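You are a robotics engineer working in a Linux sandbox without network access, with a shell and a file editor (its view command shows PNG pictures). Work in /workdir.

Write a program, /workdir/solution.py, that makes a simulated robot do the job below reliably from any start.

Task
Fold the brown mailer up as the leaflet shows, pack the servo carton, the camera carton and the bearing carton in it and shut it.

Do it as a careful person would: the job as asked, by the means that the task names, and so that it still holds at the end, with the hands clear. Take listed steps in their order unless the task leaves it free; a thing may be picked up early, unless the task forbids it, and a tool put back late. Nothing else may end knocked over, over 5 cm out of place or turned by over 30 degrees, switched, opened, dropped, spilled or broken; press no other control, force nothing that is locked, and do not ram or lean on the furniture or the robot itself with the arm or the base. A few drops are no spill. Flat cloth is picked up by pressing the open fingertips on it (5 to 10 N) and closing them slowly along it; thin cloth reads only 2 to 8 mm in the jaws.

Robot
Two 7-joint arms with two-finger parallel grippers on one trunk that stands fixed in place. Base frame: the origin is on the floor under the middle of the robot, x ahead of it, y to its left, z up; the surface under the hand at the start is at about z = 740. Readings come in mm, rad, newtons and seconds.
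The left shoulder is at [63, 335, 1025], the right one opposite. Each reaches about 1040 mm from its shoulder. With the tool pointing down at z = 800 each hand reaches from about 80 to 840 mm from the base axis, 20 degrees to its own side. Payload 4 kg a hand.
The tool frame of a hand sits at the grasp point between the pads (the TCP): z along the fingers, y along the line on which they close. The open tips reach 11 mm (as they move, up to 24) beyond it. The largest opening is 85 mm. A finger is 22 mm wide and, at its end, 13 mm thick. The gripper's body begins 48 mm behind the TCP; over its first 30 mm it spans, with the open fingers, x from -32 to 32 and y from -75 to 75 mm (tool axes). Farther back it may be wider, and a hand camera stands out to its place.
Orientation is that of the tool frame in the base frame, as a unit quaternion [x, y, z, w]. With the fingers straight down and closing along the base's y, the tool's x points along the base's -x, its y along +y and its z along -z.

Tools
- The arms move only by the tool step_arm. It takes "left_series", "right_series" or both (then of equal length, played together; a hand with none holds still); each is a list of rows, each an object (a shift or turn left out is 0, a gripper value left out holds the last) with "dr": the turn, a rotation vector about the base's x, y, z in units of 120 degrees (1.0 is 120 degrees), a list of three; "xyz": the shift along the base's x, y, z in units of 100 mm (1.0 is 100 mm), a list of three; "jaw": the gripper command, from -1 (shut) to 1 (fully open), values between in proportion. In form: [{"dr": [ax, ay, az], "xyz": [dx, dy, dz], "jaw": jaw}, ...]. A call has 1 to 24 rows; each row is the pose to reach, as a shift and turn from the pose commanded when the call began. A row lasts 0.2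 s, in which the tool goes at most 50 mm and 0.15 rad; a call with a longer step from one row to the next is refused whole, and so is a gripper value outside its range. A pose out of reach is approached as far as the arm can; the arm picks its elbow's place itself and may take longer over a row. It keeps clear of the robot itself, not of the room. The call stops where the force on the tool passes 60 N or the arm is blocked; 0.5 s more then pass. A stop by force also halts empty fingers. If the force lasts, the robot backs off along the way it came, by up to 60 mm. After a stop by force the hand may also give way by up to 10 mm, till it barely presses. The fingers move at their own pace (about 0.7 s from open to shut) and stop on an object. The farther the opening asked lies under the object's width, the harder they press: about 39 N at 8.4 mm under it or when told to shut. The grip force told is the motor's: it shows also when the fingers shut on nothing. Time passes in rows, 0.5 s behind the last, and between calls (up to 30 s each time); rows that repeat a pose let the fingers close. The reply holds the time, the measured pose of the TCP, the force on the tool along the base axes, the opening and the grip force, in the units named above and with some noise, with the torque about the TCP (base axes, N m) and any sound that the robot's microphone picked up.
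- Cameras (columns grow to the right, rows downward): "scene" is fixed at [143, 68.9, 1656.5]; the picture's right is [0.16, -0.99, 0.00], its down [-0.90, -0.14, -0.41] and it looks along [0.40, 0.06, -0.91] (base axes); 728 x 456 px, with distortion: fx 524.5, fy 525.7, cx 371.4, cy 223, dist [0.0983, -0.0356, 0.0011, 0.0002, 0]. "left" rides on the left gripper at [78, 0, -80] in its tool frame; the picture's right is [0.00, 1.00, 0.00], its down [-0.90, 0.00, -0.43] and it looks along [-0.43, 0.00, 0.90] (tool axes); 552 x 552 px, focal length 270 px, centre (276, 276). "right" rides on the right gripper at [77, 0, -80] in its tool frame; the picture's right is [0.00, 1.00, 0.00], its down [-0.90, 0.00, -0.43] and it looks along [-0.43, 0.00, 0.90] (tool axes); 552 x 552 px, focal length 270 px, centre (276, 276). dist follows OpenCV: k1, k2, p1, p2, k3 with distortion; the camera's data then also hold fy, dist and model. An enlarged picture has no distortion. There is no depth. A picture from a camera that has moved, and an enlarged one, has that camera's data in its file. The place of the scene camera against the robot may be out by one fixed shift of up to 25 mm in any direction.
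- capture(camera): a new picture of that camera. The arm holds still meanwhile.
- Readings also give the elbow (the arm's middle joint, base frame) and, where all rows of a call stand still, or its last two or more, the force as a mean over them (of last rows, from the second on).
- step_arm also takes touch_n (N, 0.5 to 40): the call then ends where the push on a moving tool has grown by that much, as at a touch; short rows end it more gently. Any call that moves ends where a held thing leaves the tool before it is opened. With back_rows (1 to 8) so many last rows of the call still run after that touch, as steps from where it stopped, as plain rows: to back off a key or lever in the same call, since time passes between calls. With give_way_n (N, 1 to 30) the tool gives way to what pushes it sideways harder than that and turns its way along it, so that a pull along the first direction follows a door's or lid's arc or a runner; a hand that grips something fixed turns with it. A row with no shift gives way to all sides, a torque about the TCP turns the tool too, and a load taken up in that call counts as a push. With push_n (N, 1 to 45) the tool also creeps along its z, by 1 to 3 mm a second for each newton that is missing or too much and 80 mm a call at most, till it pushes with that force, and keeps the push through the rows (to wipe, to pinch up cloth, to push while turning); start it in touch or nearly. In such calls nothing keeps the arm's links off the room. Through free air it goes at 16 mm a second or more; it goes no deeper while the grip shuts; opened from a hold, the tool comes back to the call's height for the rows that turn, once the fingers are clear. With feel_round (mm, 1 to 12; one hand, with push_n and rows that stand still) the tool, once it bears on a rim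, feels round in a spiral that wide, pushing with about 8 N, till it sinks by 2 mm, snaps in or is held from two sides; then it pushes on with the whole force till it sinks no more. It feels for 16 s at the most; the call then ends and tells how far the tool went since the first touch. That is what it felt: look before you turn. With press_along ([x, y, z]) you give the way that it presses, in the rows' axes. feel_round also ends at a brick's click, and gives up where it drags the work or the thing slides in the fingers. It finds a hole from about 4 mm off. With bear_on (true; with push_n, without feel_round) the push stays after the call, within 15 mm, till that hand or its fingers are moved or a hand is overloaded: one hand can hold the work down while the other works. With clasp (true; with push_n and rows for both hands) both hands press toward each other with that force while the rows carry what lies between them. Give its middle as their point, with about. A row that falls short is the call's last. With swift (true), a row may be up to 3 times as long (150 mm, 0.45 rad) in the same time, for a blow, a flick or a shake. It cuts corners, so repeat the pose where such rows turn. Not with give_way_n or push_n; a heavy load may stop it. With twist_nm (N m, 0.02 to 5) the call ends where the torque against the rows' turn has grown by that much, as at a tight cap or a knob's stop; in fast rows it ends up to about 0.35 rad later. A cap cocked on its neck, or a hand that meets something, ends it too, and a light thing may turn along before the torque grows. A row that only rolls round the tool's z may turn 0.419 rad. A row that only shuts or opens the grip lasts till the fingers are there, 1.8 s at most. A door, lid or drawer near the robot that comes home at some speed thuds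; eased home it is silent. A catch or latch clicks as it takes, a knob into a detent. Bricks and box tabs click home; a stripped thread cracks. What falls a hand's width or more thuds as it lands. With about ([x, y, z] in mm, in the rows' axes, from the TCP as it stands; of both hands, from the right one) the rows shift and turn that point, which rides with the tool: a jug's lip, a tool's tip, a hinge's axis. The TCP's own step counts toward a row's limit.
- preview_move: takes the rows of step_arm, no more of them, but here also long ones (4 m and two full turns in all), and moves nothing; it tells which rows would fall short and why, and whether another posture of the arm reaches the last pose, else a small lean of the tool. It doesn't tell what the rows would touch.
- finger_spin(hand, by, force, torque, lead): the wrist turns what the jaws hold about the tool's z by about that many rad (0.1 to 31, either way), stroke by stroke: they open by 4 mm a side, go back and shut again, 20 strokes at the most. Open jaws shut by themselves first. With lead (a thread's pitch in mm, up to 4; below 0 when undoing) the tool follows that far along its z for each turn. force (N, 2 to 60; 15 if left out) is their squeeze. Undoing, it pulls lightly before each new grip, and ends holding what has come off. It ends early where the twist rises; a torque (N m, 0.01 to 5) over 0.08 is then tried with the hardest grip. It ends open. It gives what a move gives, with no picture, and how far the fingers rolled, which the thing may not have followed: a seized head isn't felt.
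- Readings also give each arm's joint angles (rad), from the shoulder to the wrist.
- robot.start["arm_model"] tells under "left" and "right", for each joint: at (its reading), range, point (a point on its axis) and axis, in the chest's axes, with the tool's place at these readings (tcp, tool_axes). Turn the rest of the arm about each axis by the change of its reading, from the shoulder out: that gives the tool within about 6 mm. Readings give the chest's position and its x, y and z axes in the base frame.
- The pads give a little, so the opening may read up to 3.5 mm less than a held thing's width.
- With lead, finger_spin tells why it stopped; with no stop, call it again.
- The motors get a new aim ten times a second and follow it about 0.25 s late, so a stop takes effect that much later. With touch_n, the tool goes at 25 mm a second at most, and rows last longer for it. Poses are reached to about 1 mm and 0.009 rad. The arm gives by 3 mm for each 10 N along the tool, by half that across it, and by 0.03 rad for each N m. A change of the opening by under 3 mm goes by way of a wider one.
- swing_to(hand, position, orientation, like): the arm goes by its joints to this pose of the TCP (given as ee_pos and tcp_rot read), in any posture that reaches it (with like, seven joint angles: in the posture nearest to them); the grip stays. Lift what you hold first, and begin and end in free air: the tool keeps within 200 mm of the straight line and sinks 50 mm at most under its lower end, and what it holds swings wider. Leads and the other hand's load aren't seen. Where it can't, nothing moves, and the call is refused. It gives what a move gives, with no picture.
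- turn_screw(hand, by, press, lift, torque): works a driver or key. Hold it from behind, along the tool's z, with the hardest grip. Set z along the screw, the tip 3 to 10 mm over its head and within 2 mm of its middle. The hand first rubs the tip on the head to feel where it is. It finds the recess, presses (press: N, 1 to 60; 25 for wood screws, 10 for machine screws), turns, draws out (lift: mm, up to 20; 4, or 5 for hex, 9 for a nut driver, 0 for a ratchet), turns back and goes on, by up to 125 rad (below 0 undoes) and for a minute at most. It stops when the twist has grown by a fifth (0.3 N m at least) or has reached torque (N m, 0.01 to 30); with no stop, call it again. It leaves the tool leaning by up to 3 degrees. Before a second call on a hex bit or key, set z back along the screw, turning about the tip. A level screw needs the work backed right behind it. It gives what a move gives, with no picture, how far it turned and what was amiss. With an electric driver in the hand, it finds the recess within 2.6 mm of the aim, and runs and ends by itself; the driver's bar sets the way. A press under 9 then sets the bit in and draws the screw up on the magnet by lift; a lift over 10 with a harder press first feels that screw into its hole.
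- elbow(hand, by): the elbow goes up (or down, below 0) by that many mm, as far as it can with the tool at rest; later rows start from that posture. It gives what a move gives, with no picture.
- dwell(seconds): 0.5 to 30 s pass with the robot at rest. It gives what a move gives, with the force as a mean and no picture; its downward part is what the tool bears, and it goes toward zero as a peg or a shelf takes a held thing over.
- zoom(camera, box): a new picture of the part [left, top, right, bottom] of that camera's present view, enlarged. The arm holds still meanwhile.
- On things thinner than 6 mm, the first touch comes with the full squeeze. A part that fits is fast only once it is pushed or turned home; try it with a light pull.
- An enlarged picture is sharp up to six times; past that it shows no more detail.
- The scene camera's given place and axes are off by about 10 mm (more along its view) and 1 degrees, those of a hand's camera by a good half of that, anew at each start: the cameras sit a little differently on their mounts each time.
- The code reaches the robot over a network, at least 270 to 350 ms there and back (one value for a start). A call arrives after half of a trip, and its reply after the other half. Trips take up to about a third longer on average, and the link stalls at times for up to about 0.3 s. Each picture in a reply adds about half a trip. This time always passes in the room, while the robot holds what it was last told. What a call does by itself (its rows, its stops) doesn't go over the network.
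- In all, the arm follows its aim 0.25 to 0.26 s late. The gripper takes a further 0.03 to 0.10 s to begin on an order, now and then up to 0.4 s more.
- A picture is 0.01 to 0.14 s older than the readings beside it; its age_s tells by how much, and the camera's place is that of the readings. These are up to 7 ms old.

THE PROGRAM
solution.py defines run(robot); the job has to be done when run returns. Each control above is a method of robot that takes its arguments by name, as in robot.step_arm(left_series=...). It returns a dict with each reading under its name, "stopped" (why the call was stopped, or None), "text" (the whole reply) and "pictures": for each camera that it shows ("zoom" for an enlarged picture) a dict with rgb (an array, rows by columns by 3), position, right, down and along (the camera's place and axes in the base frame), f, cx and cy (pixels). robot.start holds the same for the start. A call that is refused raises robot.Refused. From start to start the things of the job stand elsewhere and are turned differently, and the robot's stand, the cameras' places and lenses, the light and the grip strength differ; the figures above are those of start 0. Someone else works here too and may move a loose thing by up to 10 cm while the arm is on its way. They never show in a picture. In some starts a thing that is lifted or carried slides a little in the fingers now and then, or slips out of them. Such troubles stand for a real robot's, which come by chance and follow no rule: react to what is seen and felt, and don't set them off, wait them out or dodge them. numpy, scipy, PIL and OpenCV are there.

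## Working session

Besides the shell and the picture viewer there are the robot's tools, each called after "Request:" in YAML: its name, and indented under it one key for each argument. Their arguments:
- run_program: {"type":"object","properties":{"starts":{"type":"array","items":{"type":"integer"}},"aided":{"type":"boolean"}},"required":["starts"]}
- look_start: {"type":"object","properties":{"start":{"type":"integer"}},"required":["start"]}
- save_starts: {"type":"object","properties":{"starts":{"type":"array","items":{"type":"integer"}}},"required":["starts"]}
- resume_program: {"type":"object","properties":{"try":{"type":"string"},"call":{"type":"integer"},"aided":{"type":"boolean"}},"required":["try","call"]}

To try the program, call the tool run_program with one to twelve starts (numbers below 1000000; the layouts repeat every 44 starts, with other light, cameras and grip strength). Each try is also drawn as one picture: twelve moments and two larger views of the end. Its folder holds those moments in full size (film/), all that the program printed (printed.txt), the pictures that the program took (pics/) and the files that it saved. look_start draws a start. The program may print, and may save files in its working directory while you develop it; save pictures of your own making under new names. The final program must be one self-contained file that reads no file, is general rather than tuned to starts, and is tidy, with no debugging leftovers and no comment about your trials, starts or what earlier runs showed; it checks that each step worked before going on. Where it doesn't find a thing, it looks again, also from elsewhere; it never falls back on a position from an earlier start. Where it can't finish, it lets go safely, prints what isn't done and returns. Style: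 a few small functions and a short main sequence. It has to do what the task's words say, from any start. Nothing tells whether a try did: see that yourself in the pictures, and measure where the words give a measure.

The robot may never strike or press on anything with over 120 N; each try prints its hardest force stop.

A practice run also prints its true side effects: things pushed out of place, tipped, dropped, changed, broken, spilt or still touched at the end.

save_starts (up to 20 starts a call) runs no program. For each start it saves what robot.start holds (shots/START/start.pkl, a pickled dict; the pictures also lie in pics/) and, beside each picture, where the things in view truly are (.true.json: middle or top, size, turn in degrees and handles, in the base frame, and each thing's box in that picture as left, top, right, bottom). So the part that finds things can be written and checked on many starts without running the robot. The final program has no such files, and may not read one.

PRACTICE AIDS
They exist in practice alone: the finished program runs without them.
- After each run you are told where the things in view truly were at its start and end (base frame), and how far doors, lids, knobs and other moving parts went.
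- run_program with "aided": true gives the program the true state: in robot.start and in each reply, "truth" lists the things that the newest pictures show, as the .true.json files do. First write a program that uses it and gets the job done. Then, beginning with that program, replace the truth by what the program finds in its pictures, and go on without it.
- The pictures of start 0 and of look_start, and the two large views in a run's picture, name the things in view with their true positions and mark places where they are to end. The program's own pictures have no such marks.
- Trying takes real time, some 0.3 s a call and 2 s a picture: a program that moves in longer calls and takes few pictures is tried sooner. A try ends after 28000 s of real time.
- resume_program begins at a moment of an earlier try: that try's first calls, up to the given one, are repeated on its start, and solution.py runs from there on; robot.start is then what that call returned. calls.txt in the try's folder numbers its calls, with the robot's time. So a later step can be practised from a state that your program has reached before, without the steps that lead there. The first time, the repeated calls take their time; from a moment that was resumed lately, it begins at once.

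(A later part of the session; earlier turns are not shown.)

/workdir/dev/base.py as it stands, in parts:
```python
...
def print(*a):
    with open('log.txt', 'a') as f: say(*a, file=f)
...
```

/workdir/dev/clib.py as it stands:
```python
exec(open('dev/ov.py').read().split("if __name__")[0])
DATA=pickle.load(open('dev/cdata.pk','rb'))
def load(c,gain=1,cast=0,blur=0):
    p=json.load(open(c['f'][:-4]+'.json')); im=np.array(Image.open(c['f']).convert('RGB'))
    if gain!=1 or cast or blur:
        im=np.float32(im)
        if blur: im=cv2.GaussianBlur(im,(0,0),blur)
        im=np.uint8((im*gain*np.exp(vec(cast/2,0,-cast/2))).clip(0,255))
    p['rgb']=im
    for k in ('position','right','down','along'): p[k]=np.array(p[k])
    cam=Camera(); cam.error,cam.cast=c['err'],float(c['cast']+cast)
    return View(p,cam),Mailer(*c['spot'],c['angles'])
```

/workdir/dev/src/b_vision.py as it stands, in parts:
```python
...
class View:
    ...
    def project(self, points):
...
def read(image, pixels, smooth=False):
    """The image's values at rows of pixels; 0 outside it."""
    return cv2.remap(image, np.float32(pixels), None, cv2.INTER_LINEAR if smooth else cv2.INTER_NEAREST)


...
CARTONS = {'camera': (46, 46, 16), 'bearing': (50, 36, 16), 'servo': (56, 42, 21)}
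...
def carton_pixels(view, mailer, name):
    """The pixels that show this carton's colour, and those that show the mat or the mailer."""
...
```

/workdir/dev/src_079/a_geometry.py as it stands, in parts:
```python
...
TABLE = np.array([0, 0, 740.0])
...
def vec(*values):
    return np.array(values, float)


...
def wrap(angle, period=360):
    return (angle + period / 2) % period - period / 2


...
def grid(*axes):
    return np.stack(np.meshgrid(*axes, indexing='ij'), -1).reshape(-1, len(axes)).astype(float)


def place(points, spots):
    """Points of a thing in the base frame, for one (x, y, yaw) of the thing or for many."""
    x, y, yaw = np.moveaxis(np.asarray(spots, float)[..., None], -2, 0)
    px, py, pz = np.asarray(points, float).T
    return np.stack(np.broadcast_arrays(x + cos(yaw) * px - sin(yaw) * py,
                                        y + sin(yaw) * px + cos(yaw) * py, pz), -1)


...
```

View /workdir/dev/s.png

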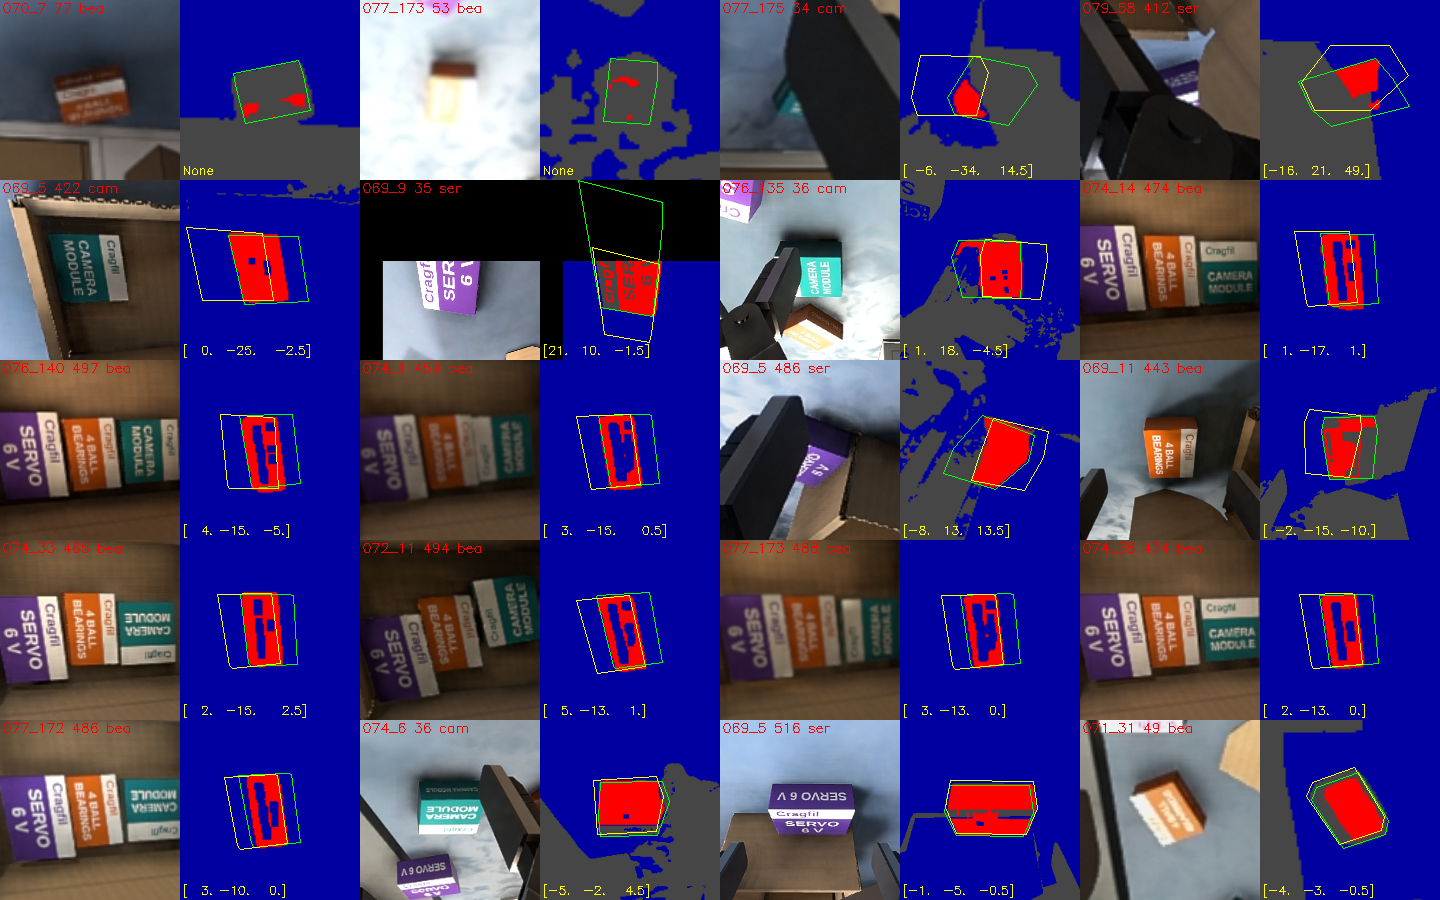

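```bash
cd /workdir; cat > dev/csweep.py <<'E'
exec(open('dev/ceval.py').read().split("if __name__=='__main__':\n    from")[0])
def prep(a):
    c,aug=a; v,m=load(c,*aug); name=c['name']; H=CARTONS[name][2]; near=np.r_[(c['true'][:2]/5).round()*5,0]
    px=v.project(near+grid(range(-70,71),range(-70,71),[H])).reshape(141,141,2)
    return dict(id=(c['r'],c['n']),name=name,kind=c['kind'] if aug==() else 'aug'+c['kind'],true=c['true']-near,eye=v.picture['position']-TABLE-near,col=read(carton_pixels(v,m,name)[0],px,True),rgb=read(v.rgb,px,True))
def fit1(a):
    p,Q=a; length,width,height=CARTONS[p['name']]; coloured,rgb,eye=p['col'],p['rgb'],p['eye']
    if (coloured>.5).sum()<30: return vec(0,0,0,0)
    least,most=rgb.min(2),rgb.max(2)+1
    if Q.get('old'):
        grey,white=np.percentile(least[30:-30,30:-30],(50,99))
        image=np.dstack([np.maximum(coloured,1-most/np.median(most))/2,coloured*most/np.percentile(most[30:-30,30:-30],90),(least-grey)/(white-grey+1)]).clip(0,1)
    else:
        ref=np.percentile(most[coloured>.5],Q.get('p',95))
        image=np.dstack([np.maximum(coloured,1-most/np.median(most))/2,(coloured*most/ref*Q.get('l',1.2)).clip(0,1),Q.get('w',1)*np.interp(least/ref,Q.get('x',[.5,1]),Q.get('y',[0,1]))])
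    image=np.float32(image)
    def match(yaw):
        top=place(grid((-length/2,length/2),(-width/2,.18*width,width/2),[0]),(0,0,yaw))[:,:2]; foot=top+(eye[:2]-top)*height/eye[2]
        t=np.zeros((101,101,3),np.uint8)
        for points,layer in zip((np.vstack([top,foot]),top[[0,1,3,4]],top[[1,2,4,5]]),255*np.eye(3)): cv2.fillConvexPoly(t,cv2.convexHull(np.int32((points[:,::-1]+50)*16)),layer,cv2.LINE_AA,4)
        _,s,_,(y,x)=cv2.minMaxLoc(cv2.matchTemplate(image,np.float32(t),cv2.TM_CCORR))
        return s/t.sum(),x-20,y-20,yaw
    yaw=max(map(match,range(0,360,15)))[3]; s,*f=max(map(match,yaw+np.arange(-9,10,3))); f=vec(*f)
    return np.r_[f[:2]-p['true'][:2],wrap(f[2]-p['true'][2],90 if p['name']=='camera' else 180),s]
if __name__=='__main__':
    from multiprocessing import Pool
    cv2.setNumThreads(1)
    if sys.argv[1]=='prep':
        cs,es,_=pickle.load(open('dev/ce_new.pk','rb')); hard=[c for c,e in zip(cs,es) if e is not None and np.hypot(*e[:2])>4]
        rs=np.random.RandomState(0); jobs=[(c,()) for c in DATA[::7]+hard]+[(c,(rs.uniform(1,1.4),rs.uniform(-.15,.15),rs.choice([0,1.]))) for c in DATA[2::8]]
        with Pool(2) as p: pickle.dump(p.map(prep,jobs,8),open('dev/cpatch.pk','wb'))
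    else:
        ps=pickle.load(open('dev/cpatch.pk','rb'))
        for Q in eval(sys.argv[1]):
            with Pool(2) as p: E=np.array(p.map(fit1,[(q,Q) for q in ps],16))
            d=np.hypot(E[:,0],E[:,1]); out=[]
            for k in ('far','near','inside','augfar','augnear','auginside'):
                s=np.array([q['kind']==k for q in ps]); out.append('%.2f/%2d/%2d/%2d'%(d[s].clip(0,8).mean(),(d[s]>4).sum(),(d[s]>7).sum(),(abs(E[s,2])>6).sum()))
            print(' | '.join(out),Q,[(q['id'],q['name'][0]) for q,x in zip(ps,d) if x>7 and q['kind'] in('near','inside','augnear') and not(q['kind']=='inside' and q['name']=='bearing')][:6],flush=True)
E
export OMP_NUM_THREADS=1 OPENBLAS_NUM_THREADS=1; python3 dev/csweep.py prep; time python3 dev/csweep.py "[dict(old=1),{},dict(x=[.3,1]),dict(x=[.6,1.1]),dict(x=[.4,1,1.3,1.8],y=[0,1,1,0]),dict(x=[.4,1],w=1.5),dict(x=[.4,1],l=1)]" 2>&1 | cut -c1-260
```

```text
1.98/13/ 3/ 3 | 1.78/10/ 3/ 1 | 2.23/ 9/ 9/ 0 | 1.96/ 7/ 6/ 6 | 1.56/ 0/ 0/ 0 | 1.80/ 4/ 3/ 0 {'old': 1} [(('069_11', 443), 'b'), (('069_5', 411), 'c'), (('069_9', 35), 's'), (('076_135', 36), 'c')]
1.88/13/ 1/ 2 | 1.76/ 9/ 2/ 0 | 2.23/ 9/ 9/ 1 | 1.84/ 7/ 3/ 5 | 1.54/ 1/ 1/ 0 | 1.83/ 4/ 3/ 1 {} [(('069_5', 411), 'c'), (('069_9', 35), 's'), (('076_135', 36), 'c'), (('070_28', 439), 'b')]
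1.95/12/ 3/ 3 | 1.73/ 9/ 2/ 0 | 2.23/ 9/ 9/ 1 | 2.00/ 9/ 5/ 7 | 1.60/ 2/ 2/ 1 | 1.76/ 4/ 3/ 1 {'x': [0.3, 1]} [(('069_5', 411), 'c'), (('069_9', 35), 's'), (('076_135', 36), 'c'), (('070_28', 439), 'b'), (('074_11', 394), 'c')]
1.91/13/ 1/ 2 | 1.83/10/ 2/ 0 | 2.22/ 9/ 8/ 1 | 1.87/ 7/ 2/ 6 | 1.60/ 1/ 1/ 0 | 1.79/ 4/ 2/ 1 {'x': [0.6, 1.1]} [(('069_9', 35), 's'), (('076_135', 36), 'c'), (('070_28', 439), 'b')]
1.94/12/ 3/ 3 | 1.73/ 9/ 2/ 0 | 2.22/ 9/ 9/ 1 | 1.98/ 7/ 6/ 6 | 1.54/ 1/ 1/ 0 | 1.80/ 4/ 3/ 1 {'x': [0.4, 1, 1.3, 1.8], 'y': [0, 1, 1, 0]} [(('069_5', 411), 'c'), (('069_9', 35), 's'), (('076_135', 36), 'c'), (('070_28', 439), 'b')]
1.87/ 9/ 3/ 2 | 1.71/ 8/ 2/ 1 | 2.19/ 9/ 9/ 1 | 1.87/ 7/ 5/ 5 | 1.58/ 2/ 2/ 0 | 1.75/ 4/ 3/ 1 {'x': [0.4, 1], 'w': 1.5} [(('069_5', 411), 'c'), (('069_9', 35), 's'), (('076_135', 36), 'c'), (('070_28', 439), 'b'), (('074_11', 394), 'c')]
1.96/11/ 3/ 3 | 1.71/ 9/ 2/ 0 | 2.20/ 9/ 9/ 1 | 1.94/ 7/ 5/ 6 | 1.55/ 1/ 1/ 0 | 1.80/ 4/ 3/ 1 {'x': [0.4, 1], 'l': 1} [(('069_5', 411), 'c'), (('069_9', 35), 's'), (('076_135', 36), 'c'), (('070_28', 439), 'b')]
real	2m52.636s
user	5m37.810s
sys	0m2.316s
```

```bash
cd /workdir; ls dev dev/src; wc -l dev/src/*.py solution.py; cat dev/mk
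```

```text
dev:
J
L
base.py
blank.png
cdata.pk
cdata.py
ce_new.pk
ce_old.pk
ceval.py
cf.py
chk.py
cisl.pk
cisl.py
clear.py
clib.py
cnew.py
col.py
cpatch.pk
cset.py
cset_A.pk
cset_B.pk
cset_C.pk
cset_D.pk
cset_E.pk
cset_F.pk
cset_base.pk
cshow.py
csweep.py
ctry.py
cval.py
debug.py
e1.py
e2.py
e3.py
e4.py
e5.py
e6.py
e7.py
e8.py
e9.py
ed.py
final_071.py
final_075.py
final_078.py
final_080.py
k1.py
k2.py
k3.py
k4.py
k5.py
k6.py
k7.py
k8.py
k9.py
kin.py
lay.py
layouts.pk
leaf.png
lg
lib.pk
lib0.py
lib1.py
light.py
mk
mklib.py
nudge.py
o1.py
o10.py
o11.py
o12.py
o13.py
o14.py
o2.py
o3.py
o4.py
o5.py
o6.py
o7.py
o8.py
o9.py
off.py
outl.py
ov.py
p
plan.py
pp.py
rect.png
rect.py
s.png
sheet.py
sheet0.png
sheet1.png
sheet2.png
sheet3.png
sim.pk
sim.py
src
src_054
src_057
src_058
src_060
src_067
src_069
src_071
src_074
src_076
src_078
src_079
steps.py
steps_050.py
summ.py
t_survey.py
tab.pk
tail.py
tr.py
util.py
v1.py
v10.py
v11.py
v2.py
v3.py
v4.py
v5.py
v6.py
v7.py
v8.py
v9.py
x_back.py
x_drop.py
x_lock.py
x_peek.py
x_short.py
x_shut.py
x_swing.py

dev/src:
a_geometry.py
b_vision.py
c_hands.py
d_plan.py
e_look.py
f_cartons.py
g_fold.py
h_main.py
   183 dev/src/a_geometry.py
   264 dev/src/b_vision.py
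   246 dev/src/c_hands.py
   130 dev/src/d_plan.py
   104 dev/src/e_look.py
   180 dev/src/f_cartons.py
   364 dev/src/g_fold.py
    75 dev/src/h_main.py
  1549 solution.py
  3095 total
#!/usr/bin/env python3
"""mk final | mk [first[:last]] [from=RUN] [fail=N]"""
import sys,glob,pickle,zlib,base64,os,time
os.chdir('/workdir')
src=''.join(open(f).read() for f in sorted(glob.glob('dev/src/*.py')))
args=sys.argv[1:]
if args!=['final']:
    o=dict(a.split('=') for a in args if '=' in a); r=([a for a in args if '=' not in a] or ['0:'])[0].split(':')+['']
    first=int(r[0] or 0); resume=None
    if 'from' in o:
        d=glob.glob('runs/'+o['from']+'*')[0]; n,s=pickle.loads(zlib.decompress(open(d+'/state%02d.pk'%first,'rb').read()))
        resume=(n,base64.b64encode(zlib.compress(pickle.dumps(s))).decode()); print('resume',os.path.basename(d),'call',n)
    src+='\nFIRST, LAST, MAXFAIL = %d, %s, %s\nRESUME = %r\n'%(first,r[1] or None,o.get('fail',3),resume)+open('dev/debug.py').read()
    if 'extra' in o: src+=open(o['extra']).read()
open('solution.py','w').write(src); compile(src,'solution.py','exec'); print(len(src.split('\n')),'lines',time.strftime('%H:%M'))
```

```bash
cd /workdir; cat dev/src/b_vision.py
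```

```text
# ---------------------------------------------------------------- seeing

CARD, MAT = 1, -1


class Camera:
    """What is learnt about a camera: the shift and turn of its mount, the shift of its arm's
    readings, and its colour cast."""
    DOUBT = [4, 4, 8, .5, .5, .5, 1.5, 1.5, 1.5]

    def __init__(self):
        self.error, self.cast = np.zeros(9), 0.0


class View:
    """A picture, with its pixels sorted into brown card, blue mat and all else."""

    def __init__(self, picture, camera):
        self.picture, self.camera = picture, camera
        self.axes = np.array([picture['right'], picture['down'], picture['along']])
        self.rgb = cv2.GaussianBlur(np.float32(picture['rgb']), (0, 0), .7) + 4
        self.warmth = self.rgb[..., 0] - self.rgb[..., 2]
        self.sort_pixels()

    def sort_pixels(self):
        red, green, blue = np.moveaxis(np.log(self.rgb), 2, 0)
        self.tint, self.greenness = red - blue - self.camera.cast, green - (red + blue) / 2
        plain = (abs(self.greenness - .04) < .12) & (self.rgb.max(2) > 30)
        warm = self.tint > np.where(self.rgb[..., 0] > 250, .1, .2)
        self.kind = np.float32(CARD * (plain & warm & (self.tint < 1.2))
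                               + MAT * (plain & (self.tint < -.1) & (self.tint > -.8)))

    def local(self, points):
        mount, twist, arm = self.camera.error.reshape(3, 3)
        return (points + (TABLE + arm - self.picture['position'])) @ (turn(twist) @ self.axes).T + mount

    def project(self, points):
        picture, local = self.picture, self.local(points)
        x, y = np.moveaxis(local[..., :2] / np.maximum(local[..., 2:], 10), -1, 0)
        if 'dist' in picture:
            k1, k2, p1, p2, k3 = picture['dist']
            r2 = np.minimum(x * x + y * y, 1.5)
            gain = 1 + r2 * (k1 + r2 * (k2 + r2 * k3))
            x, y = (x * gain + 2 * p1 * x * y + p2 * (r2 + 2 * x * x),
                    y * gain + 2 * p2 * x * y + p1 * (r2 + 2 * y * y))
        return np.stack([picture['cx'] + picture['f'] * x,
                         picture['cy'] + picture.get('fy', picture['f']) * y], -1) - .5

    def ground(self):
        """Where the line of sight through each pixel meets the table."""
        picture, (rows, columns) = self.picture, np.indices(self.kind.shape)
        rays = np.dstack([columns - picture['cx'], rows - picture['cy'], 0 * rows + picture['f']]) @ self.axes
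        eye = picture['position'] - TABLE
        return eye - rays * eye[2] / np.minimum(rays[..., 2:], -1)

    def cover(self, outlines):
        """The pixels that these outlines fill."""
        mask = np.zeros(self.kind.shape, np.uint8)
        for outline in outlines:
            if self.local(outline)[:, 2].min() > 10:
                cv2.fillPoly(mask, [np.int32(self.project(outline) * 16)], 1, shift=4)
        return mask


def read(image, pixels, smooth=False):
    """The image's values at rows of pixels; 0 outside it."""
    return cv2.remap(image, np.float32(pixels), None, cv2.INTER_LINEAR if smooth else cv2.INTER_NEAREST)


def search(views, mailer, spots):
    """Of these places, the one where most of the mailer's edges have card inside and mat outside."""
    inner, outer, scores = mailer.rim(-10)[::6], mailer.rim(14)[::6], []
    for some in np.array_split(spots, len(spots) // 4000 + 1):
        pairs = [read(view.kind, view.project(place(inner, some)))
                 - read(view.kind, view.project(place(outer, some))) for view in views]
        scores.append((np.hstack(pairs) == CARD - MAT).sum(1))
    return spots[np.hstack(scores).argmax()]


def match_edges(view, mailer, reach):
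    """Looks for the step from card to mat near each point of the mailer's expected silhouette.
    Gives the points found, the way out at each, where the step lies that way and how sure it is,
    and the share of the points in sight that were found."""
    points, beside, above = (place(mailer.rim(*by), mailer.spot) for by in ((0, 0), (1, 0), (0, 1)))
    pixels = view.project(points)
    tangent = view.project(points + np.cross(above - points, beside - points)) - pixels
    way = tangent[:, ::-1] * (1, -1) / (np.linalg.norm(tangent, axis=1, keepdims=True) + 1e-9)
    mask = np.float32(view.cover(mailer.outlines()))
    way *= np.diff(read(mask, pixels[:, None] + vec(3, -3)[:, None] * way[:, None]))
    line = pixels[:, None] + np.arange(-reach - 3, reach + 4)[:, None] * way[:, None]
    kind, warmth = (np.lib.stride_tricks.sliding_window_view(values, 7, 1)
                    for values in (read(view.kind, line), read(view.warmth, line, True)))
    step = (kind[..., 0] == CARD) & (kind[..., 6] == MAT)
    strength = step * (warmth[..., :3].sum(2) - warmth[..., 4:].sum(2))
    best = (strength * np.exp(-np.linspace(-1, 1, 2 * reach + 1) ** 2 / 2)).argmax(1)
    found = np.flatnonzero(strength.max(1) > 40)
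    profile = warmth[found, best[found]]
    card_share = ((profile - profile[:, 6:]) / (profile[:, :1] - profile[:, 6:])).clip(0, 1)
    thickness = abs(((view.project(above) - pixels) * way).sum(1))[found]
    offset = best[found] - reach - 3.5 + card_share.sum(1) - thickness
    noise = np.hypot(.5, .5 * view.picture['f'] / view.local(points[found])[:, 2])
    in_sight = way.any(1) & (kind[:, reach, [0, 6]] != 0).all(1)
    return found, way[found], (pixels[found] * way[found]).sum(1) + offset, noise, in_sight.sum()


def fit(views, mailer, cameras=(), reaches=(14, 14, 8, 8, 4, 3, 3)):
    """Moves and bends the mailer, and corrects these cameras, till its edges match the views.
    Gives the share of the visible edges that match, and how far off its place may be."""
    def put(values):
        mailer.spot = values[:3]
        mailer.angles = dict(zip(CREASES, values[3:]))
        for camera, error in zip(cameras, values[3 + len(CREASES):].reshape(-1, 9)):
            camera.error = error

    def misses(values):
        put(values)
        points = place(mailer.rim(), mailer.spot)
        return np.hstack([((view.project(points[found]) * way).sum(1) - seen) / noise
                          for view, (found, way, seen, noise, _) in zip(views, matches)])

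    usual, leeway = np.transpose(list(mailer.expected.values()))
    errors = [camera.error for camera in cameras]
    values = np.hstack([mailer.spot, list(mailer.angles.values()), *errors])
    expected = np.hstack([mailer.spot, usual, *errors])
    doubt = np.hstack([5, 5, 2, leeway, Camera.DOUBT * len(cameras)])
    for reach in reaches:
        matches = [match_edges(view, mailer, reach) for view in views]
        miss = misses(values)
        slopes = np.stack([(misses(values + nudge) - miss) / .01 for nudge in .01 * np.eye(len(values))], 1)
        weighted = slopes.T / (1 + (3 * miss / reach) ** 2)
        spread = np.linalg.inv(weighted @ slopes + np.diag(doubt ** -2))
        values = values - spread @ (weighted @ miss + (values - expected) / doubt ** 2)
        put(values)
    matched = (abs(miss) < 2.5).sum() / max(sum(match[4] for match in matches), 30)
    return matched, np.sqrt(np.diag(spread)[:3] @ (1, 1, 4))


def likeliest_angle(views, mailer, table, crease, usual):
    """The angle of this crease at which the mailer covers the most card and the least mat, on the table."""
    def evidence(view):
        square = np.ones((7, 7), np.uint8)
        on_table = read(table.support, cells(view.ground())) > 15
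        return cv2.erode(view.kind, square).clip(0, 1) * on_table + cv2.dilate(view.kind, square).clip(-1, 0)

    def overlap(angle):
        outlines = Mailer(*mailer.spot, mailer.angles | {crease: angle}).outlines()
        return sum((image * view.cover(outlines)).sum() for view, image in zip(views, images)) - 5 * abs(angle - usual)

    images = list(map(evidence, views))
    return max(range(usual % 5, usual + 15, 5), key=overlap)


def learn_casts(views, mailer):
    """Sets each camera's colour cast from the tints of the blank and of the mat around it."""
    inner, outer = (place(mailer.rim(out), mailer.spot) for out in (-10, 14))
    for camera in {view.camera for view in views}:
        tints = np.hstack([read(view.tint, view.project(np.stack([inner, outer])))
                           for view in views if view.camera is camera])
        card, mat = tints[:, (tints[0] > .1) & (tints[1] < .1) & (tints[1] != 0)]
        if len(mat) > 30:
            camera.cast += (np.median(card) + 2 * np.median(mat)) / 3
    for view in views:
        view.sort_pixels()


# ---------------------------------------------------------------- the table and the cartons

CELL = 5
MAP_X, MAP_Y = np.arange(100, 950, CELL), np.arange(-450, 700, CELL)
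MAP = grid(MAP_X, MAP_Y, [0]).reshape(len(MAP_X), len(MAP_Y), 3)
CARTONS = {'camera': (46, 46, 16), 'bearing': (50, 36, 16), 'servo': (56, 42, 21)}


def cells(points):
    return (points[..., 1::-1] - (MAP_Y[0], MAP_X[0])) / CELL


def patches(outlines):
    """The map's cells under these outlines."""
    mask = np.zeros(MAP.shape[:2], np.uint8)
    for outline in outlines:
        cv2.fillPoly(mask, [np.int32(cells(outline).round())], 1)
    return mask


def filled(mask, size):
    """The mask with its holes and bays of less than so many cells filled."""
    return cv2.morphologyEx(np.uint8(mask), cv2.MORPH_CLOSE, np.ones((size, size), np.uint8))


def depth_in(mask):
    """How far each cell lies inside the mask; below 0 outside it."""
    inside, outside = (cv2.distanceTransform(np.uint8(part), cv2.DIST_L2, 5) for part in (mask > 0, mask == 0))
    return (inside - outside) * CELL


def distance_to(spot):
    return np.linalg.norm(MAP[..., :2] - spot[:2], axis=2)


def mat_seen(views, mailer):
    """The cells where the mat is bare or lies under the mailer, and the mat's front edge."""
    square = np.ones((5, 5), np.uint8)
    bare = np.max([cv2.morphologyEx(np.uint8(read(view.kind, view.project(MAP)) == MAT), cv2.MORPH_OPEN, square)
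                   for view in views], 0)
    _, parts = cv2.connectedComponents(filled(bare | patches(mailer.outlines()), 5))
    mat = parts == parts.flat[distance_to(mailer.spot).argmin()]
    front = MAP_X[((mat & bare).sum(1) > 30).argmax()]
    return mat & (MAP[..., 0] >= front), front


def carton_corners(name):
    length, width, height = CARTONS[name]
    return grid((-length / 2, length / 2), (-width / 2, width / 2), (0, height))


def carton_pixels(view, mailer, name):
    """The pixels that show this carton's colour, and those that show the mat or the mailer."""
    red, _, blue = np.moveaxis(view.rgb, 2, 0)
    tint = view.tint.clip(np.where(red > 250, 0, -9), np.where(blue > 250, 0, 9))  # blown-out white has no tint
    over_mailer = cv2.dilate(view.cover(mailer.outlines()), np.ones((5, 5))) > 0
    orange = tint > np.maximum(1.1 * over_mailer, np.interp(red, [50, 170, 240], [1.6, .8, .15]))
    colours = {'camera': (view.greenness > .14) & (tint < -.15), 'servo': (view.greenness < -.14) & (tint < .2),
               'bearing': (abs(view.greenness - .15) < .3) & orange}
    coloured = filled(colours[name] & (view.rgb.max(2) > 25), 5)
    return np.float32(coloured), np.float32(((view.kind == MAT) | over_mailer) > coloured)


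def match_carton(view, coloured, name, near):
    """The place near this one where the view best shows a carton's sides, coloured top and white band."""
    def match(yaw):
        top = place(grid((-length / 2, length / 2), (-width / 2, .18 * width, width / 2), [0]), (0, 0, yaw))[:, :2]
        foot = top + (eye[:2] - top) * height / eye[2]
        template = np.zeros((101, 101, 3), np.uint8)
        for points, layer in zip((np.vstack([top, foot]), top[[0, 1, 3, 4]], top[[1, 2, 4, 5]]), 255 * np.eye(3)):
            cv2.fillConvexPoly(template, cv2.convexHull(np.int32((points[:, ::-1] + 50) * 16)), layer, cv2.LINE_AA, 4)
        _, score, _, (y, x) = cv2.minMaxLoc(cv2.matchTemplate(np.float32(image), np.float32(template), cv2.TM_CCORR))
        return score / template.sum(), near[0] + x - 20, near[1] + y - 20, yaw

    length, width, height = CARTONS[name]
    eye = view.picture['position'] - TABLE - near
    pixels = view.project(near + grid(range(-70, 71), range(-70, 71), [height])).reshape(141, 141, 2)
    coloured, rgb = read(coloured, pixels, True), read(view.rgb, pixels, True)
    least, most = rgb.min(2), rgb.max(2) + 1
    grey, white = np.percentile(least[30:-30, 30:-30], (50, 99))
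    image = np.dstack([np.maximum(coloured, 1 - most / np.median(most)) / 2,
                       coloured * most / np.percentile(most[30:-30, 30:-30], 90),
                       (least - grey) / (white - grey + 1)]).clip(0, 1)
    roughly = max(map(match, range(0, 360, 15)))[3]
    return Frame(*max(map(match, roughly + np.arange(-9, 10, 1.5)))[1:])


def find_carton(view, mailer, name, likely):
    """The place of a carton, or None: an island of its colour. Likely is a map of where it may lie."""
    coloured, ground = carton_pixels(view, mailer, name)
    tops = view.project(MAP + (0, 0, CARTONS[name][2]))
    middle, large = (cv2.boxFilter(read(5 * coloured - .25 * ground, tops), -1, (n, n), normalize=False)
                     for n in (15, 23))
    island = (cv2.blur(read(coloured, tops), (7, 7)) - (large - middle) / 304 - .15) * likely
    if island.max() < .12:
        return None
    return match_carton(view, coloured, name, MAP.reshape(-1, 3)[island.argmax()])
```

```bash
cd /workdir; cat dev/src/f_cartons.py
```

```text
# ---------------------------------------------------------------- handling the cartons

def direction_to(hand, spot):
    x, y = spot[:2] - shoulder(hand.side)[:2]
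    return np.degrees(np.arctan2(y, x))


def obstruction(mailer, q):
    """How many edge points of the mailer's upright panels lie where the open hand is at this pose."""
    rim = place(mailer.rim(), mailer.spot)
    x, y, z = ((rim[rim[:, 2] > 25] - q[:3]) @ tool_axes(q)).T
    fingers, body = (abs(x) < 18) & (abs(y) < 75) & (z < 0), (abs(x) < 45) & (abs(y) < 85) & (z < -55)
    return (fingers | body | (abs(x - 70) < 40) & (abs(y) < 35) & (z < -70)).sum()


def grip_on(hand, name, any_side):
    """The easiest pose in which to grip a carton; its gap is the carton's width there."""
    def cost(option):
        quarter, lean = option
        off = wrap(yaw + 90 * quarter - direction_to(hand, vec(x, y)))
        return (abs(off + 20) + lean + 4 * strain(hand.side, [grip(*option)], (0, 0, 0))
                + 50 * obstruction(hand.rig.mailer, grip(*option)))

    def grip(quarter, lean):
        return Frame(x, y, yaw + 90 * quarter).at(0, 0, height - 10.5, -lean, gap=(width, length)[quarter % 2])

    length, width, height = CARTONS[name]
    x, y, yaw = hand.rig.cartons[name].spot
    quarters = range(0, 4, 1 if any_side or length == width else 2)
    return grip(*min(itertools.product(quarters, (8, 16, 24, 32) if any_side else [14]), key=cost))


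def is_packed(rig, name):
    return rig.mailer.angles['left outer'] > 80 and (abs(rig.mailer.local(rig.cartons[name].spot)) < (50, 85)).all()


def pick(hand, name, any_side=False):
    """Takes a carton up, after a look at it from high up and another from close above."""
    cartons, still = hand.rig.cartons, 0
    for _ in range(8):
        before = cartons[name].spot
        hand.travel(with_gap(grip_on(hand, name, any_side), 85) + shift(z=30 if still else 85))
        seek_carton(hand, name, hand.view())
        if is_packed(hand.rig, name):
            raise Failed(f'the {name} carton has fallen into the mailer')
        still = still + 1 if cartons[name].near(before, 12, 360) else 0
        if still == 2:
            break
    else:
        raise Failed(f'the {name} carton does not stay in its place')
    grip = grip_on(hand, name, any_side)
    hand.travel(with_gap(grip, grip[6] + 18) + shift(z=25))
    hand.move(with_gap(grip, grip[6] + 18), mm=10)
    hand.move(with_gap(grip, grip[6] - 10), rest=3)
    hand.load, hand.taken_at = name, grip
    hand.check_grip()
    hand.rise(grip[2] + 40)
    hand.check_grip()


def set_down(hand, q):
    """Lowers the held carton to this pose and lets go of it."""
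    width = hand.reading('opening')
    hand.move(with_gap(q, width - 10) + shift(z=22), mm=20)
    hand.check_grip()
    hand.load = None
    hand.lower(with_gap(q, width - 10))
    hand.move(with_gap(hand.aim, width + 5), rest=2, sync=False)
    hand.rise(40)


def park(hand, name, spot):
    pick(hand, name, any_side=True)
    z, lean = hand.taken_at[2] + .5, np.hypot(*hand.taken_at[3:5])
    q = Frame(*spot[:2], direction_to(hand, spot) - 15).at(0, 0, z, -lean, gap=hand.aim[6])
    hand.travel(q + shift(z=40))
    set_down(hand, q)
    hand.rise(90)
    hand.rig.cartons[name] = Frame(*spot)


def make_room(rig):
    """Moves the cartons that lie where the mailer is to go."""
    hand, table = rig.right, rig.table
    for _ in range(5):
        go_home(hand)
        view = hand.view()
        for name in CARTONS:
            seek_carton(hand, name, view)
        ways = [way_between(table, *ends) for ends in ((rig.mailer.spot, table.back_place),
                                                       (table.back_place, table.sides_place))]
        moves = parking(table, rig.cartons, np.vstack(ways))
        if not moves:
            return
        for name, spot in moves.items():
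            park(hand, name, spot)
    raise Failed('the cartons stay in the way')


def fetch(hand, name, y):
    """Carries a carton low over the table and round the mailer, and lifts it before the front wall."""
    rig, mailer = hand.rig, hand.rig.mailer
    if hand.aim[2] > 200:
        hand.travel(hand.placed(pose(-20, 250, 240, gap=85)))
    easier_place = parking(rig.table, rig.cartons, [mailer.spot]).get(name)
    if easier_place is not None and mailer.local(rig.cartons[name].spot)[0] > -60:
        park(hand, name, easier_place)
    pick(hand, name)
    (here_x, here_y), z, held = mailer.local(hand.aim[:3]), hand.aim[2], hand.aim[6]
    if hand.side * here_y > 110:
        hand.travel(hand.placed(pose(np.clip(here_x, -96, -20), 220, z, -14, gap=held)))
        hand.work(pose(-96, 150, z, -14, gap=held))
    hand.travel(mailer.at(-96, y, z, -14, gap=held))
    approach(hand, pose(-96, hand.side * y, 85, -14, gap=held))
    hand.check_grip()


def find_packed(hand, name):
    """A carton's x and y in the mailer's frame, and how far the carton reaches from there along both."""
    rig, view = hand.rig, approach(hand, OVERLOOK)
    floor = patches([place([(-40, -70, 0), (40, -70, 0), (40, 70, 0), (-40, 70, 0)], rig.mailer.spot)])
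    carton = find_carton(view, rig.mailer, name, floor)
    if carton is None:
        rig.cartons[name] = Frame(*rig.mailer.at(-100, 0, 0)[:3])
        raise Failed(f'the {name} carton is not in the mailer')
    rig.cartons[name] = carton
    corners = place(carton_corners(name), (0, 0, carton.spot[2] - rig.mailer.spot[2]))
    return *rig.mailer.local(carton.spot), *corners.max(0)[:2]


def pull_back(hand, x, y, half_y):
    """Closes the fingers on a carton that lies in the tuck's way, and slides it toward the back wall."""
    mailer, y = hand.rig.mailer, np.clip(y, -14, 14)
    over = mailer.at(max(x, -24), y, 0, -8, gap=min(2 * half_y + 14, 75))
    hand.travel(over + shift(z=100), 240)
    hand.move(over + shift(z=50), mm=20)
    hand.lower(over + shift(z=6))
    hand.move(with_gap(hand.aim, 28), rest=3, sync=False)
    hand.move(mailer.at(10, y, hand.aim[2], -8, gap=28), mm=8, sync=False)
    hand.move(with_gap(hand.aim, hand.reading('opening') + 5), rest=2, sync=False)
    hand.rise(40)
    hand.move(mailer.at(-15, 0, 100, -8, gap=hand.aim[6]))


def put_in(hand, name, y, z, lean=0):
    """Lets a carton go this high in the mailer, where the fingers clear the walls and its neighbours."""
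    mailer, entry = hand.rig.mailer, np.clip(y, -14, 14)
    retire(hand.other)
    if not is_packed(hand.rig, name):
        fetch(hand, name, entry)
        hand.move(*[mailer.at(8, entry, height, -14, gap=hand.aim[6]) for height in (85, 65)], mm=25)
        set_down(hand, mailer.at(15, y, hand.taken_at[2] + z, -14, lean))
        hand.move(mailer.at(-15, 0, 100, -14, gap=hand.aim[6]))
    for tries_left in (2, 1, 0):
        x, y, half_x, half_y = find_packed(hand, name)
        if x - half_x > -38 or not tries_left:
            return
        pull_back(hand, x, y, half_y)


def slide_aside(hand, name, edge):
    """Pushes a packed carton straight and along the floor till its outer side lies at this y,
    which leaves room for a wing."""
    def finger(y, z):
        return hand.rig.mailer.at(x, side * y, z, -12)

    side, clear = np.sign(edge), hand.rig.mailer.at(-15, 0, 100, -12)
    x, y, _, half = find_packed(hand, name)
    for slack in (-3, 4, 4):
        if side * y + half > abs(edge) - slack:
            return
        start, end = side * y - half - 19, abs(edge) - 11.3 - 2 * half
        hand.travel(clear, 240)
        hand.move(finger(start, 40), rest=1)
        hand.lower(finger(start, 9))
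        hand.move(finger(end, hand.aim[2]), mm=8, rest=1)
        hand.move(finger(end - 3, hand.aim[2]), finger(end - 3, 40), clear)
        x, y, _, half = find_packed(hand, name)
```

```bash
cd /workdir; cat dev/src/e_look.py dev/src/h_main.py; cat dev/ceval.py dev/cshow.py
```

```text
# ---------------------------------------------------------------- finding things

OVERLOOK = pose(60, 20, 250, 0, 25, gap=85)  # from here a hand sees into the mailer, over its upright lid
LOOKOUT = pose(110, 100, 150, 0, 35, -90)  # from here it sees the mailer's back and side
NEARBY = grid(range(-120, 121, 8), range(-120, 121, 8), range(-32, 33, 4))
ANYWHERE = grid(range(220, 660, 12), range(-100, 420, 12), range(-180, 180, 6))


def home(hand):
    return pose(370, 185 + 285 * hand.side, 280, gap=85)


def views_around(hand):
    """Pictures of the table from three sides."""
    s, views = hand.side, []
    for q in (pose(420, 130 + 110 * s, 150, 0, 25 * s, 180, 85), pose(430, 130 - 20 * s, 230, 0, 0, -90 * s, 85),
              pose(520, 130 + 150 * s, 260, -15, 0, 0, 85)):
        hand.travel(q)
        views.append(hand.view())
    hand.travel(home(hand))
    return views


def survey(rig):
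    """Finds the blank, calibrates the cameras on it, and maps the mat."""
    rig.cameras = {name: Camera() for name in rig.cameras}
    for hand in rig.hands:
        hand.swing(home(hand))
    views = [rig.view('scene'), *views_around(rig.left), *views_around(rig.right)]
    mailer = rig.mailer = Mailer(0, 0, 0)
    mailer.spot = search(views[0:1] + views[2::3], mailer, ANYWHERE)
    if fit(views, mailer, list(rig.cameras.values()), (24, 20, 14, 14, 8, 8, 4, 3, 3))[0] < .7:
        raise Failed('the blank is not found')
    learn_casts(views, mailer)
    rig.table = Table(*mat_seen(views, mailer))


def locate(rig, views, spot):
    """Takes the mailer's place from these views if they show it well near this spot."""
    trial = Mailer(*spot, rig.mailer.angles)
    trial.expected = rig.mailer.expected
    matched, doubt = fit(views, trial)
    if matched < .5 or doubt > 2.5:
        return False
    rig.mailer.spot, rig.mailer.angles = trial.spot, trial.angles
    return True


def look(rig, views):
    """Updates the mailer's place: from the first view if that will do, else by a search in all cameras."""
    if not locate(rig, views[:1], rig.mailer.spot):
        views = views + [rig.view(name) for name, camera in rig.cameras.items()
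                         if camera not in [view.camera for view in views]]
        if not any(locate(rig, views, search(views, rig.mailer, spots))
                   for spots in (rig.mailer.spot + NEARBY, ANYWHERE)):
            raise Failed('the mailer is not seen')


def approach(hand, q, height=0):
    """Brings the hand over a pose in the mailer's frame, and looks where the mailer is now."""
    rig, q = hand.rig, q + shift(z=max(height - q[2], 0))
    before = rig.mailer.spot
    hand.travel(hand.placed(q))
    view = hand.view()
    look(rig, [view])
    if not rig.mailer.near(before, 20, 6):
        raise Failed('the mailer has been moved')
    if not rig.mailer.near(before, 3, 1):
        hand.work(q)
    return view


def confirm(hand, crease, usual, least, steady=False):
    """Looks at a crease that has been folded; fails if it stands at less than the least angle.
    With steady, it also fails if the mailer has slid away from the folding finger."""
    rig, before = hand.rig, hand.rig.mailer.spot
    views = [hand.view(), rig.view('scene')]
    rig.mailer.expect({crease: usual}, 5)
    with contextlib.suppress(Failed):
        look(rig, views)
    rig.mailer.expect({crease: likeliest_angle(views, rig.mailer, rig.table, crease, usual)}, 5)
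    look(rig, views)
    if rig.mailer.angles[crease] < least:
        raise Failed(f'the {crease} crease stands at {rig.mailer.angles[crease]:.0f} degrees')
    if steady and not rig.mailer.near(before, 9, 5):
        raise Failed('the mailer has slid away')


def seek_carton(hand, name, view):
    """Updates a carton's place from this view, or else from further ones."""
    rig = hand.rig
    likely = (rig.table.support > -30) * (distance_to(shoulder(hand.side)) < 850)
    if name in rig.cartons:
        likely = likely * np.where(distance_to(rig.cartons[name].spot) < 130, 1, .6)
    carton = find_carton(view, rig.mailer, name, likely)
    for x, y in ((360, -100), (480, 100), (480, -200), (330, 200)):
        if carton is None:
            hand.travel(pose(x, y, 280, gap=85))
            carton = find_carton(hand.view(), rig.mailer, name, likely)
    if carton is None:
        raise Failed(f'the {name} carton is not found')
    rig.cartons[name] = carton


# ---------------------------------------------------------------- the job

def draw_back(hand):
    """Puts a held carton back, opens the fingers, draws them off the work and takes them home."""
    hand.let_go()
    held, hand.load = hand.load and hand.reading('opening') > hand.aim[6] + 4, None
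    if held:
        hand.travel(with_gap(hand.taken_at, hand.aim[6]) + shift(z=35), 100)
        set_down(hand, hand.taken_at + shift(z=1))
    hand.sync()
    q = with_gap(hand.aim, min(hand.reading('opening') + 12, 85))
    hand.move(q, rest=2)
    hand.move(q - shift(*tool_axes(q)[:, 2] * np.clip(200 - q[2], 0, 50)), mm=20)
    go_home(hand)


def back_off(rig):
    """Clears both hands of the work, the one that holds it down last."""
    for hand in sorted(rig.hands, key=lambda hand: hand.bearing):
        for clear in (draw_back, draw_back, lambda hand: hand.swing(home(hand))):
            try:
                clear(hand)
                break
            except Failed as why:
                print(f'backing off: {why}')


def attempt(rig, step, arguments):
    """Does a step with the mailer in its place; where that fails, backs off and tries again."""
    for _ in range(5):
        try:
            if rig.station is not None:
                carry(rig.right, rig.station)
            return step(*arguments)
        except (Failed, ValueError, cv2.error) as why:
            print(f'{step.__name__}: {why}')
            back_off(rig)
    raise Failed(step.__name__)


def move_on(rig):
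    """Takes the mailer to the place for the next folds."""
    rig.station = rig.table.sides_place if rig.mailer.angles['back'] > 60 else rig.table.back_place
    carry(rig.right, rig.station)


def list_steps(rig):
    """The parts of the job, each with the steps that do it."""
    left, right = rig.hands
    ears = [(fold_ear, hand, wall) for hand in rig.hands for wall in ('back', 'front')]
    return {
        'find the blank': [(survey, rig)],
        'raise the front wall': [(make_room, rig), (raise_front, rig)],
        'raise the back wall': [(make_room, rig), (move_on, rig), (raise_back, left)],
        'fold the ears in': [(move_on, rig), *ears, (square_walls, right)],
        'lock the side walls': [(raise_side, right), (raise_side, left), (lock_side, left), (lock_side, right)],
        'pack the servo carton': [(put_in, right, 'servo', -12, 2.5), (slide_aside, right, 'servo', -65)],
        'pack the camera carton': [(put_in, right, 'camera', 36, 16.5, -15), (slide_aside, right, 'camera', 67)],
        'pack the bearing carton': [(put_in, right, 'bearing', -2, 19.5)],
        'fold the wings and the tuck': [(fold_wing, left), (fold_tuck, right), (fold_wing, right)],
        'shut the lid': [(shut, right), (square_ends, right)]}


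def run(robot):
    rig = Rig(robot)
    to_do = list_steps(rig)
    try:
        for part, steps in list(to_do.items()):
            for step, *arguments in steps:
                attempt(rig, step, arguments)
            del to_do[part]
    except Failed:
        print('Not done:', ', '.join(to_do))
    else:
        print('The mailer is folded, packed and shut.')
exec(open('dev/clib.py').read()); exec(open('dev/cnew.py').read())
def likely_for(c,m):
    if c['inside']: return patches([place([(-40,-70,0),(40,-70,0),(40,70,0),(-40,70,0)],m.spot)])
    return (c['support']>-30)*(distance_to(vec(60,-335,0))<850)
def err(a):
    c,aug,old=a; v,m=load(c,*aug); name=c['name']
    f=find_carton(v,m,name,likely_for(c,m))
    return None if f is None else np.r_[f.spot[:2]-c['true'][:2],wrap(f.spot[2]-c['true'][2],90 if name=='camera' else 180)]
def report(cs,es):
    for kind in ('far','near','inside'):
        sel=[e for c,e in zip(cs,es) if c['kind']==kind]; E=np.array([e for e in sel if e is not None]); d=np.hypot(E[:,0],E[:,1])
        print('  %-6s %4d none %3d  med %.2f  >4:%3d >7:%3d >30:%3d ang>6:%3d'%(kind,len(sel),len(sel)-len(E),np.median(d),(d>4).sum(),(d>7).sum(),(d>30).sum(),(abs(E[:,2])>6).sum()))
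for c in DATA:
    if 'kind' not in c: c['kind']='inside' if c['inside'] else 'near' if np.linalg.norm(json.load(open(c['f'][:-4]+'.json'))['position']-TABLE-np.r_[c['true'][:2],0])<260 else 'far'
if __name__=='__main__':
    from multiprocessing import Pool
    cv2.setNumThreads(1); old=sys.argv[1]=='old'; cs=DATA[::int(sys.argv[2])]
    for aug in eval(sys.argv[3]) if len(sys.argv)>3 else [()]:
        t=time.time()
        with Pool(2) as p: es=p.map(err,[(c,aug,old) for c in cs],8)
        print(sys.argv[1],aug,P,'%.0fs'%(time.time()-t)); report(cs,es); pickle.dump((cs,es,aug),open('dev/ce_%s.pk'%sys.argv[1],'wb'))
exec(open('dev/ceval.py').read().split("if __name__=='__main__':\n    from")[0])
cs,es,aug=pickle.load(open('dev/ce_%s.pk'%sys.argv[1],'rb')); kinds=sys.argv[2].split(','); lim=float(sys.argv[3]); ims=[]; seen=set()
for c,e in sorted(zip(cs,es),key=lambda a:-999 if a[1] is None else -np.hypot(*a[1][:2])):
    if c['kind'] in kinds and (e is None or np.hypot(*e[:2])>lim or abs(e[2])>lim*1.6) and len(ims)<20:
        key=(c['r'].split('_')[1],c['name'],c['kind'])
        if key in seen: continue
        seen.add(key); v,m=load(c,*aug); name=c['name']; k=np.subtract(*carton_pixels(v,m,name)); P0=np.r_[c['true'][:2],8]
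        cx,cy=np.int32(v.project(P0)); h=int(v.picture['f']*70/v.local(P0)[2])
        im=np.array(v.picture['rgb']).copy(); lab=np.full_like(im,70); lab[k==1]=(255,0,0); lab[k==-1]=(0,0,160)
        M=np.float32([[90/h,0,90-cx*90/h],[0,90/h,90-cy*90/h]]); im=cv2.warpAffine(im,M,(180,180)); lab=cv2.warpAffine(lab,M,(180,180))
        for spot,col in ((c['true'],(0,255,0)),)+(((c['true']+e,(255,255,0)),) if e is not None else ()):
            p=v.project(place(carton_corners(name),spot))@M[:,:2].T+M[:,2]; cv2.polylines(lab,[cv2.convexHull(np.int32(p))],1,col)
        cv2.putText(im,'%s %d %s'%(c['r'],c['n'],name[:3]),(2,12),0,.45,(255,0,0),1); cv2.putText(lab,str(e),(2,174),0,.4,(255,255,0),1)
        ims.append(np.hstack([im,lab]))
ims+=[ims[0]*0]*(-len(ims)%4); Image.fromarray(np.vstack([np.hstack(ims[k:k+4]) for k in range(0,len(ims),4)])).save('dev/s.png')
```

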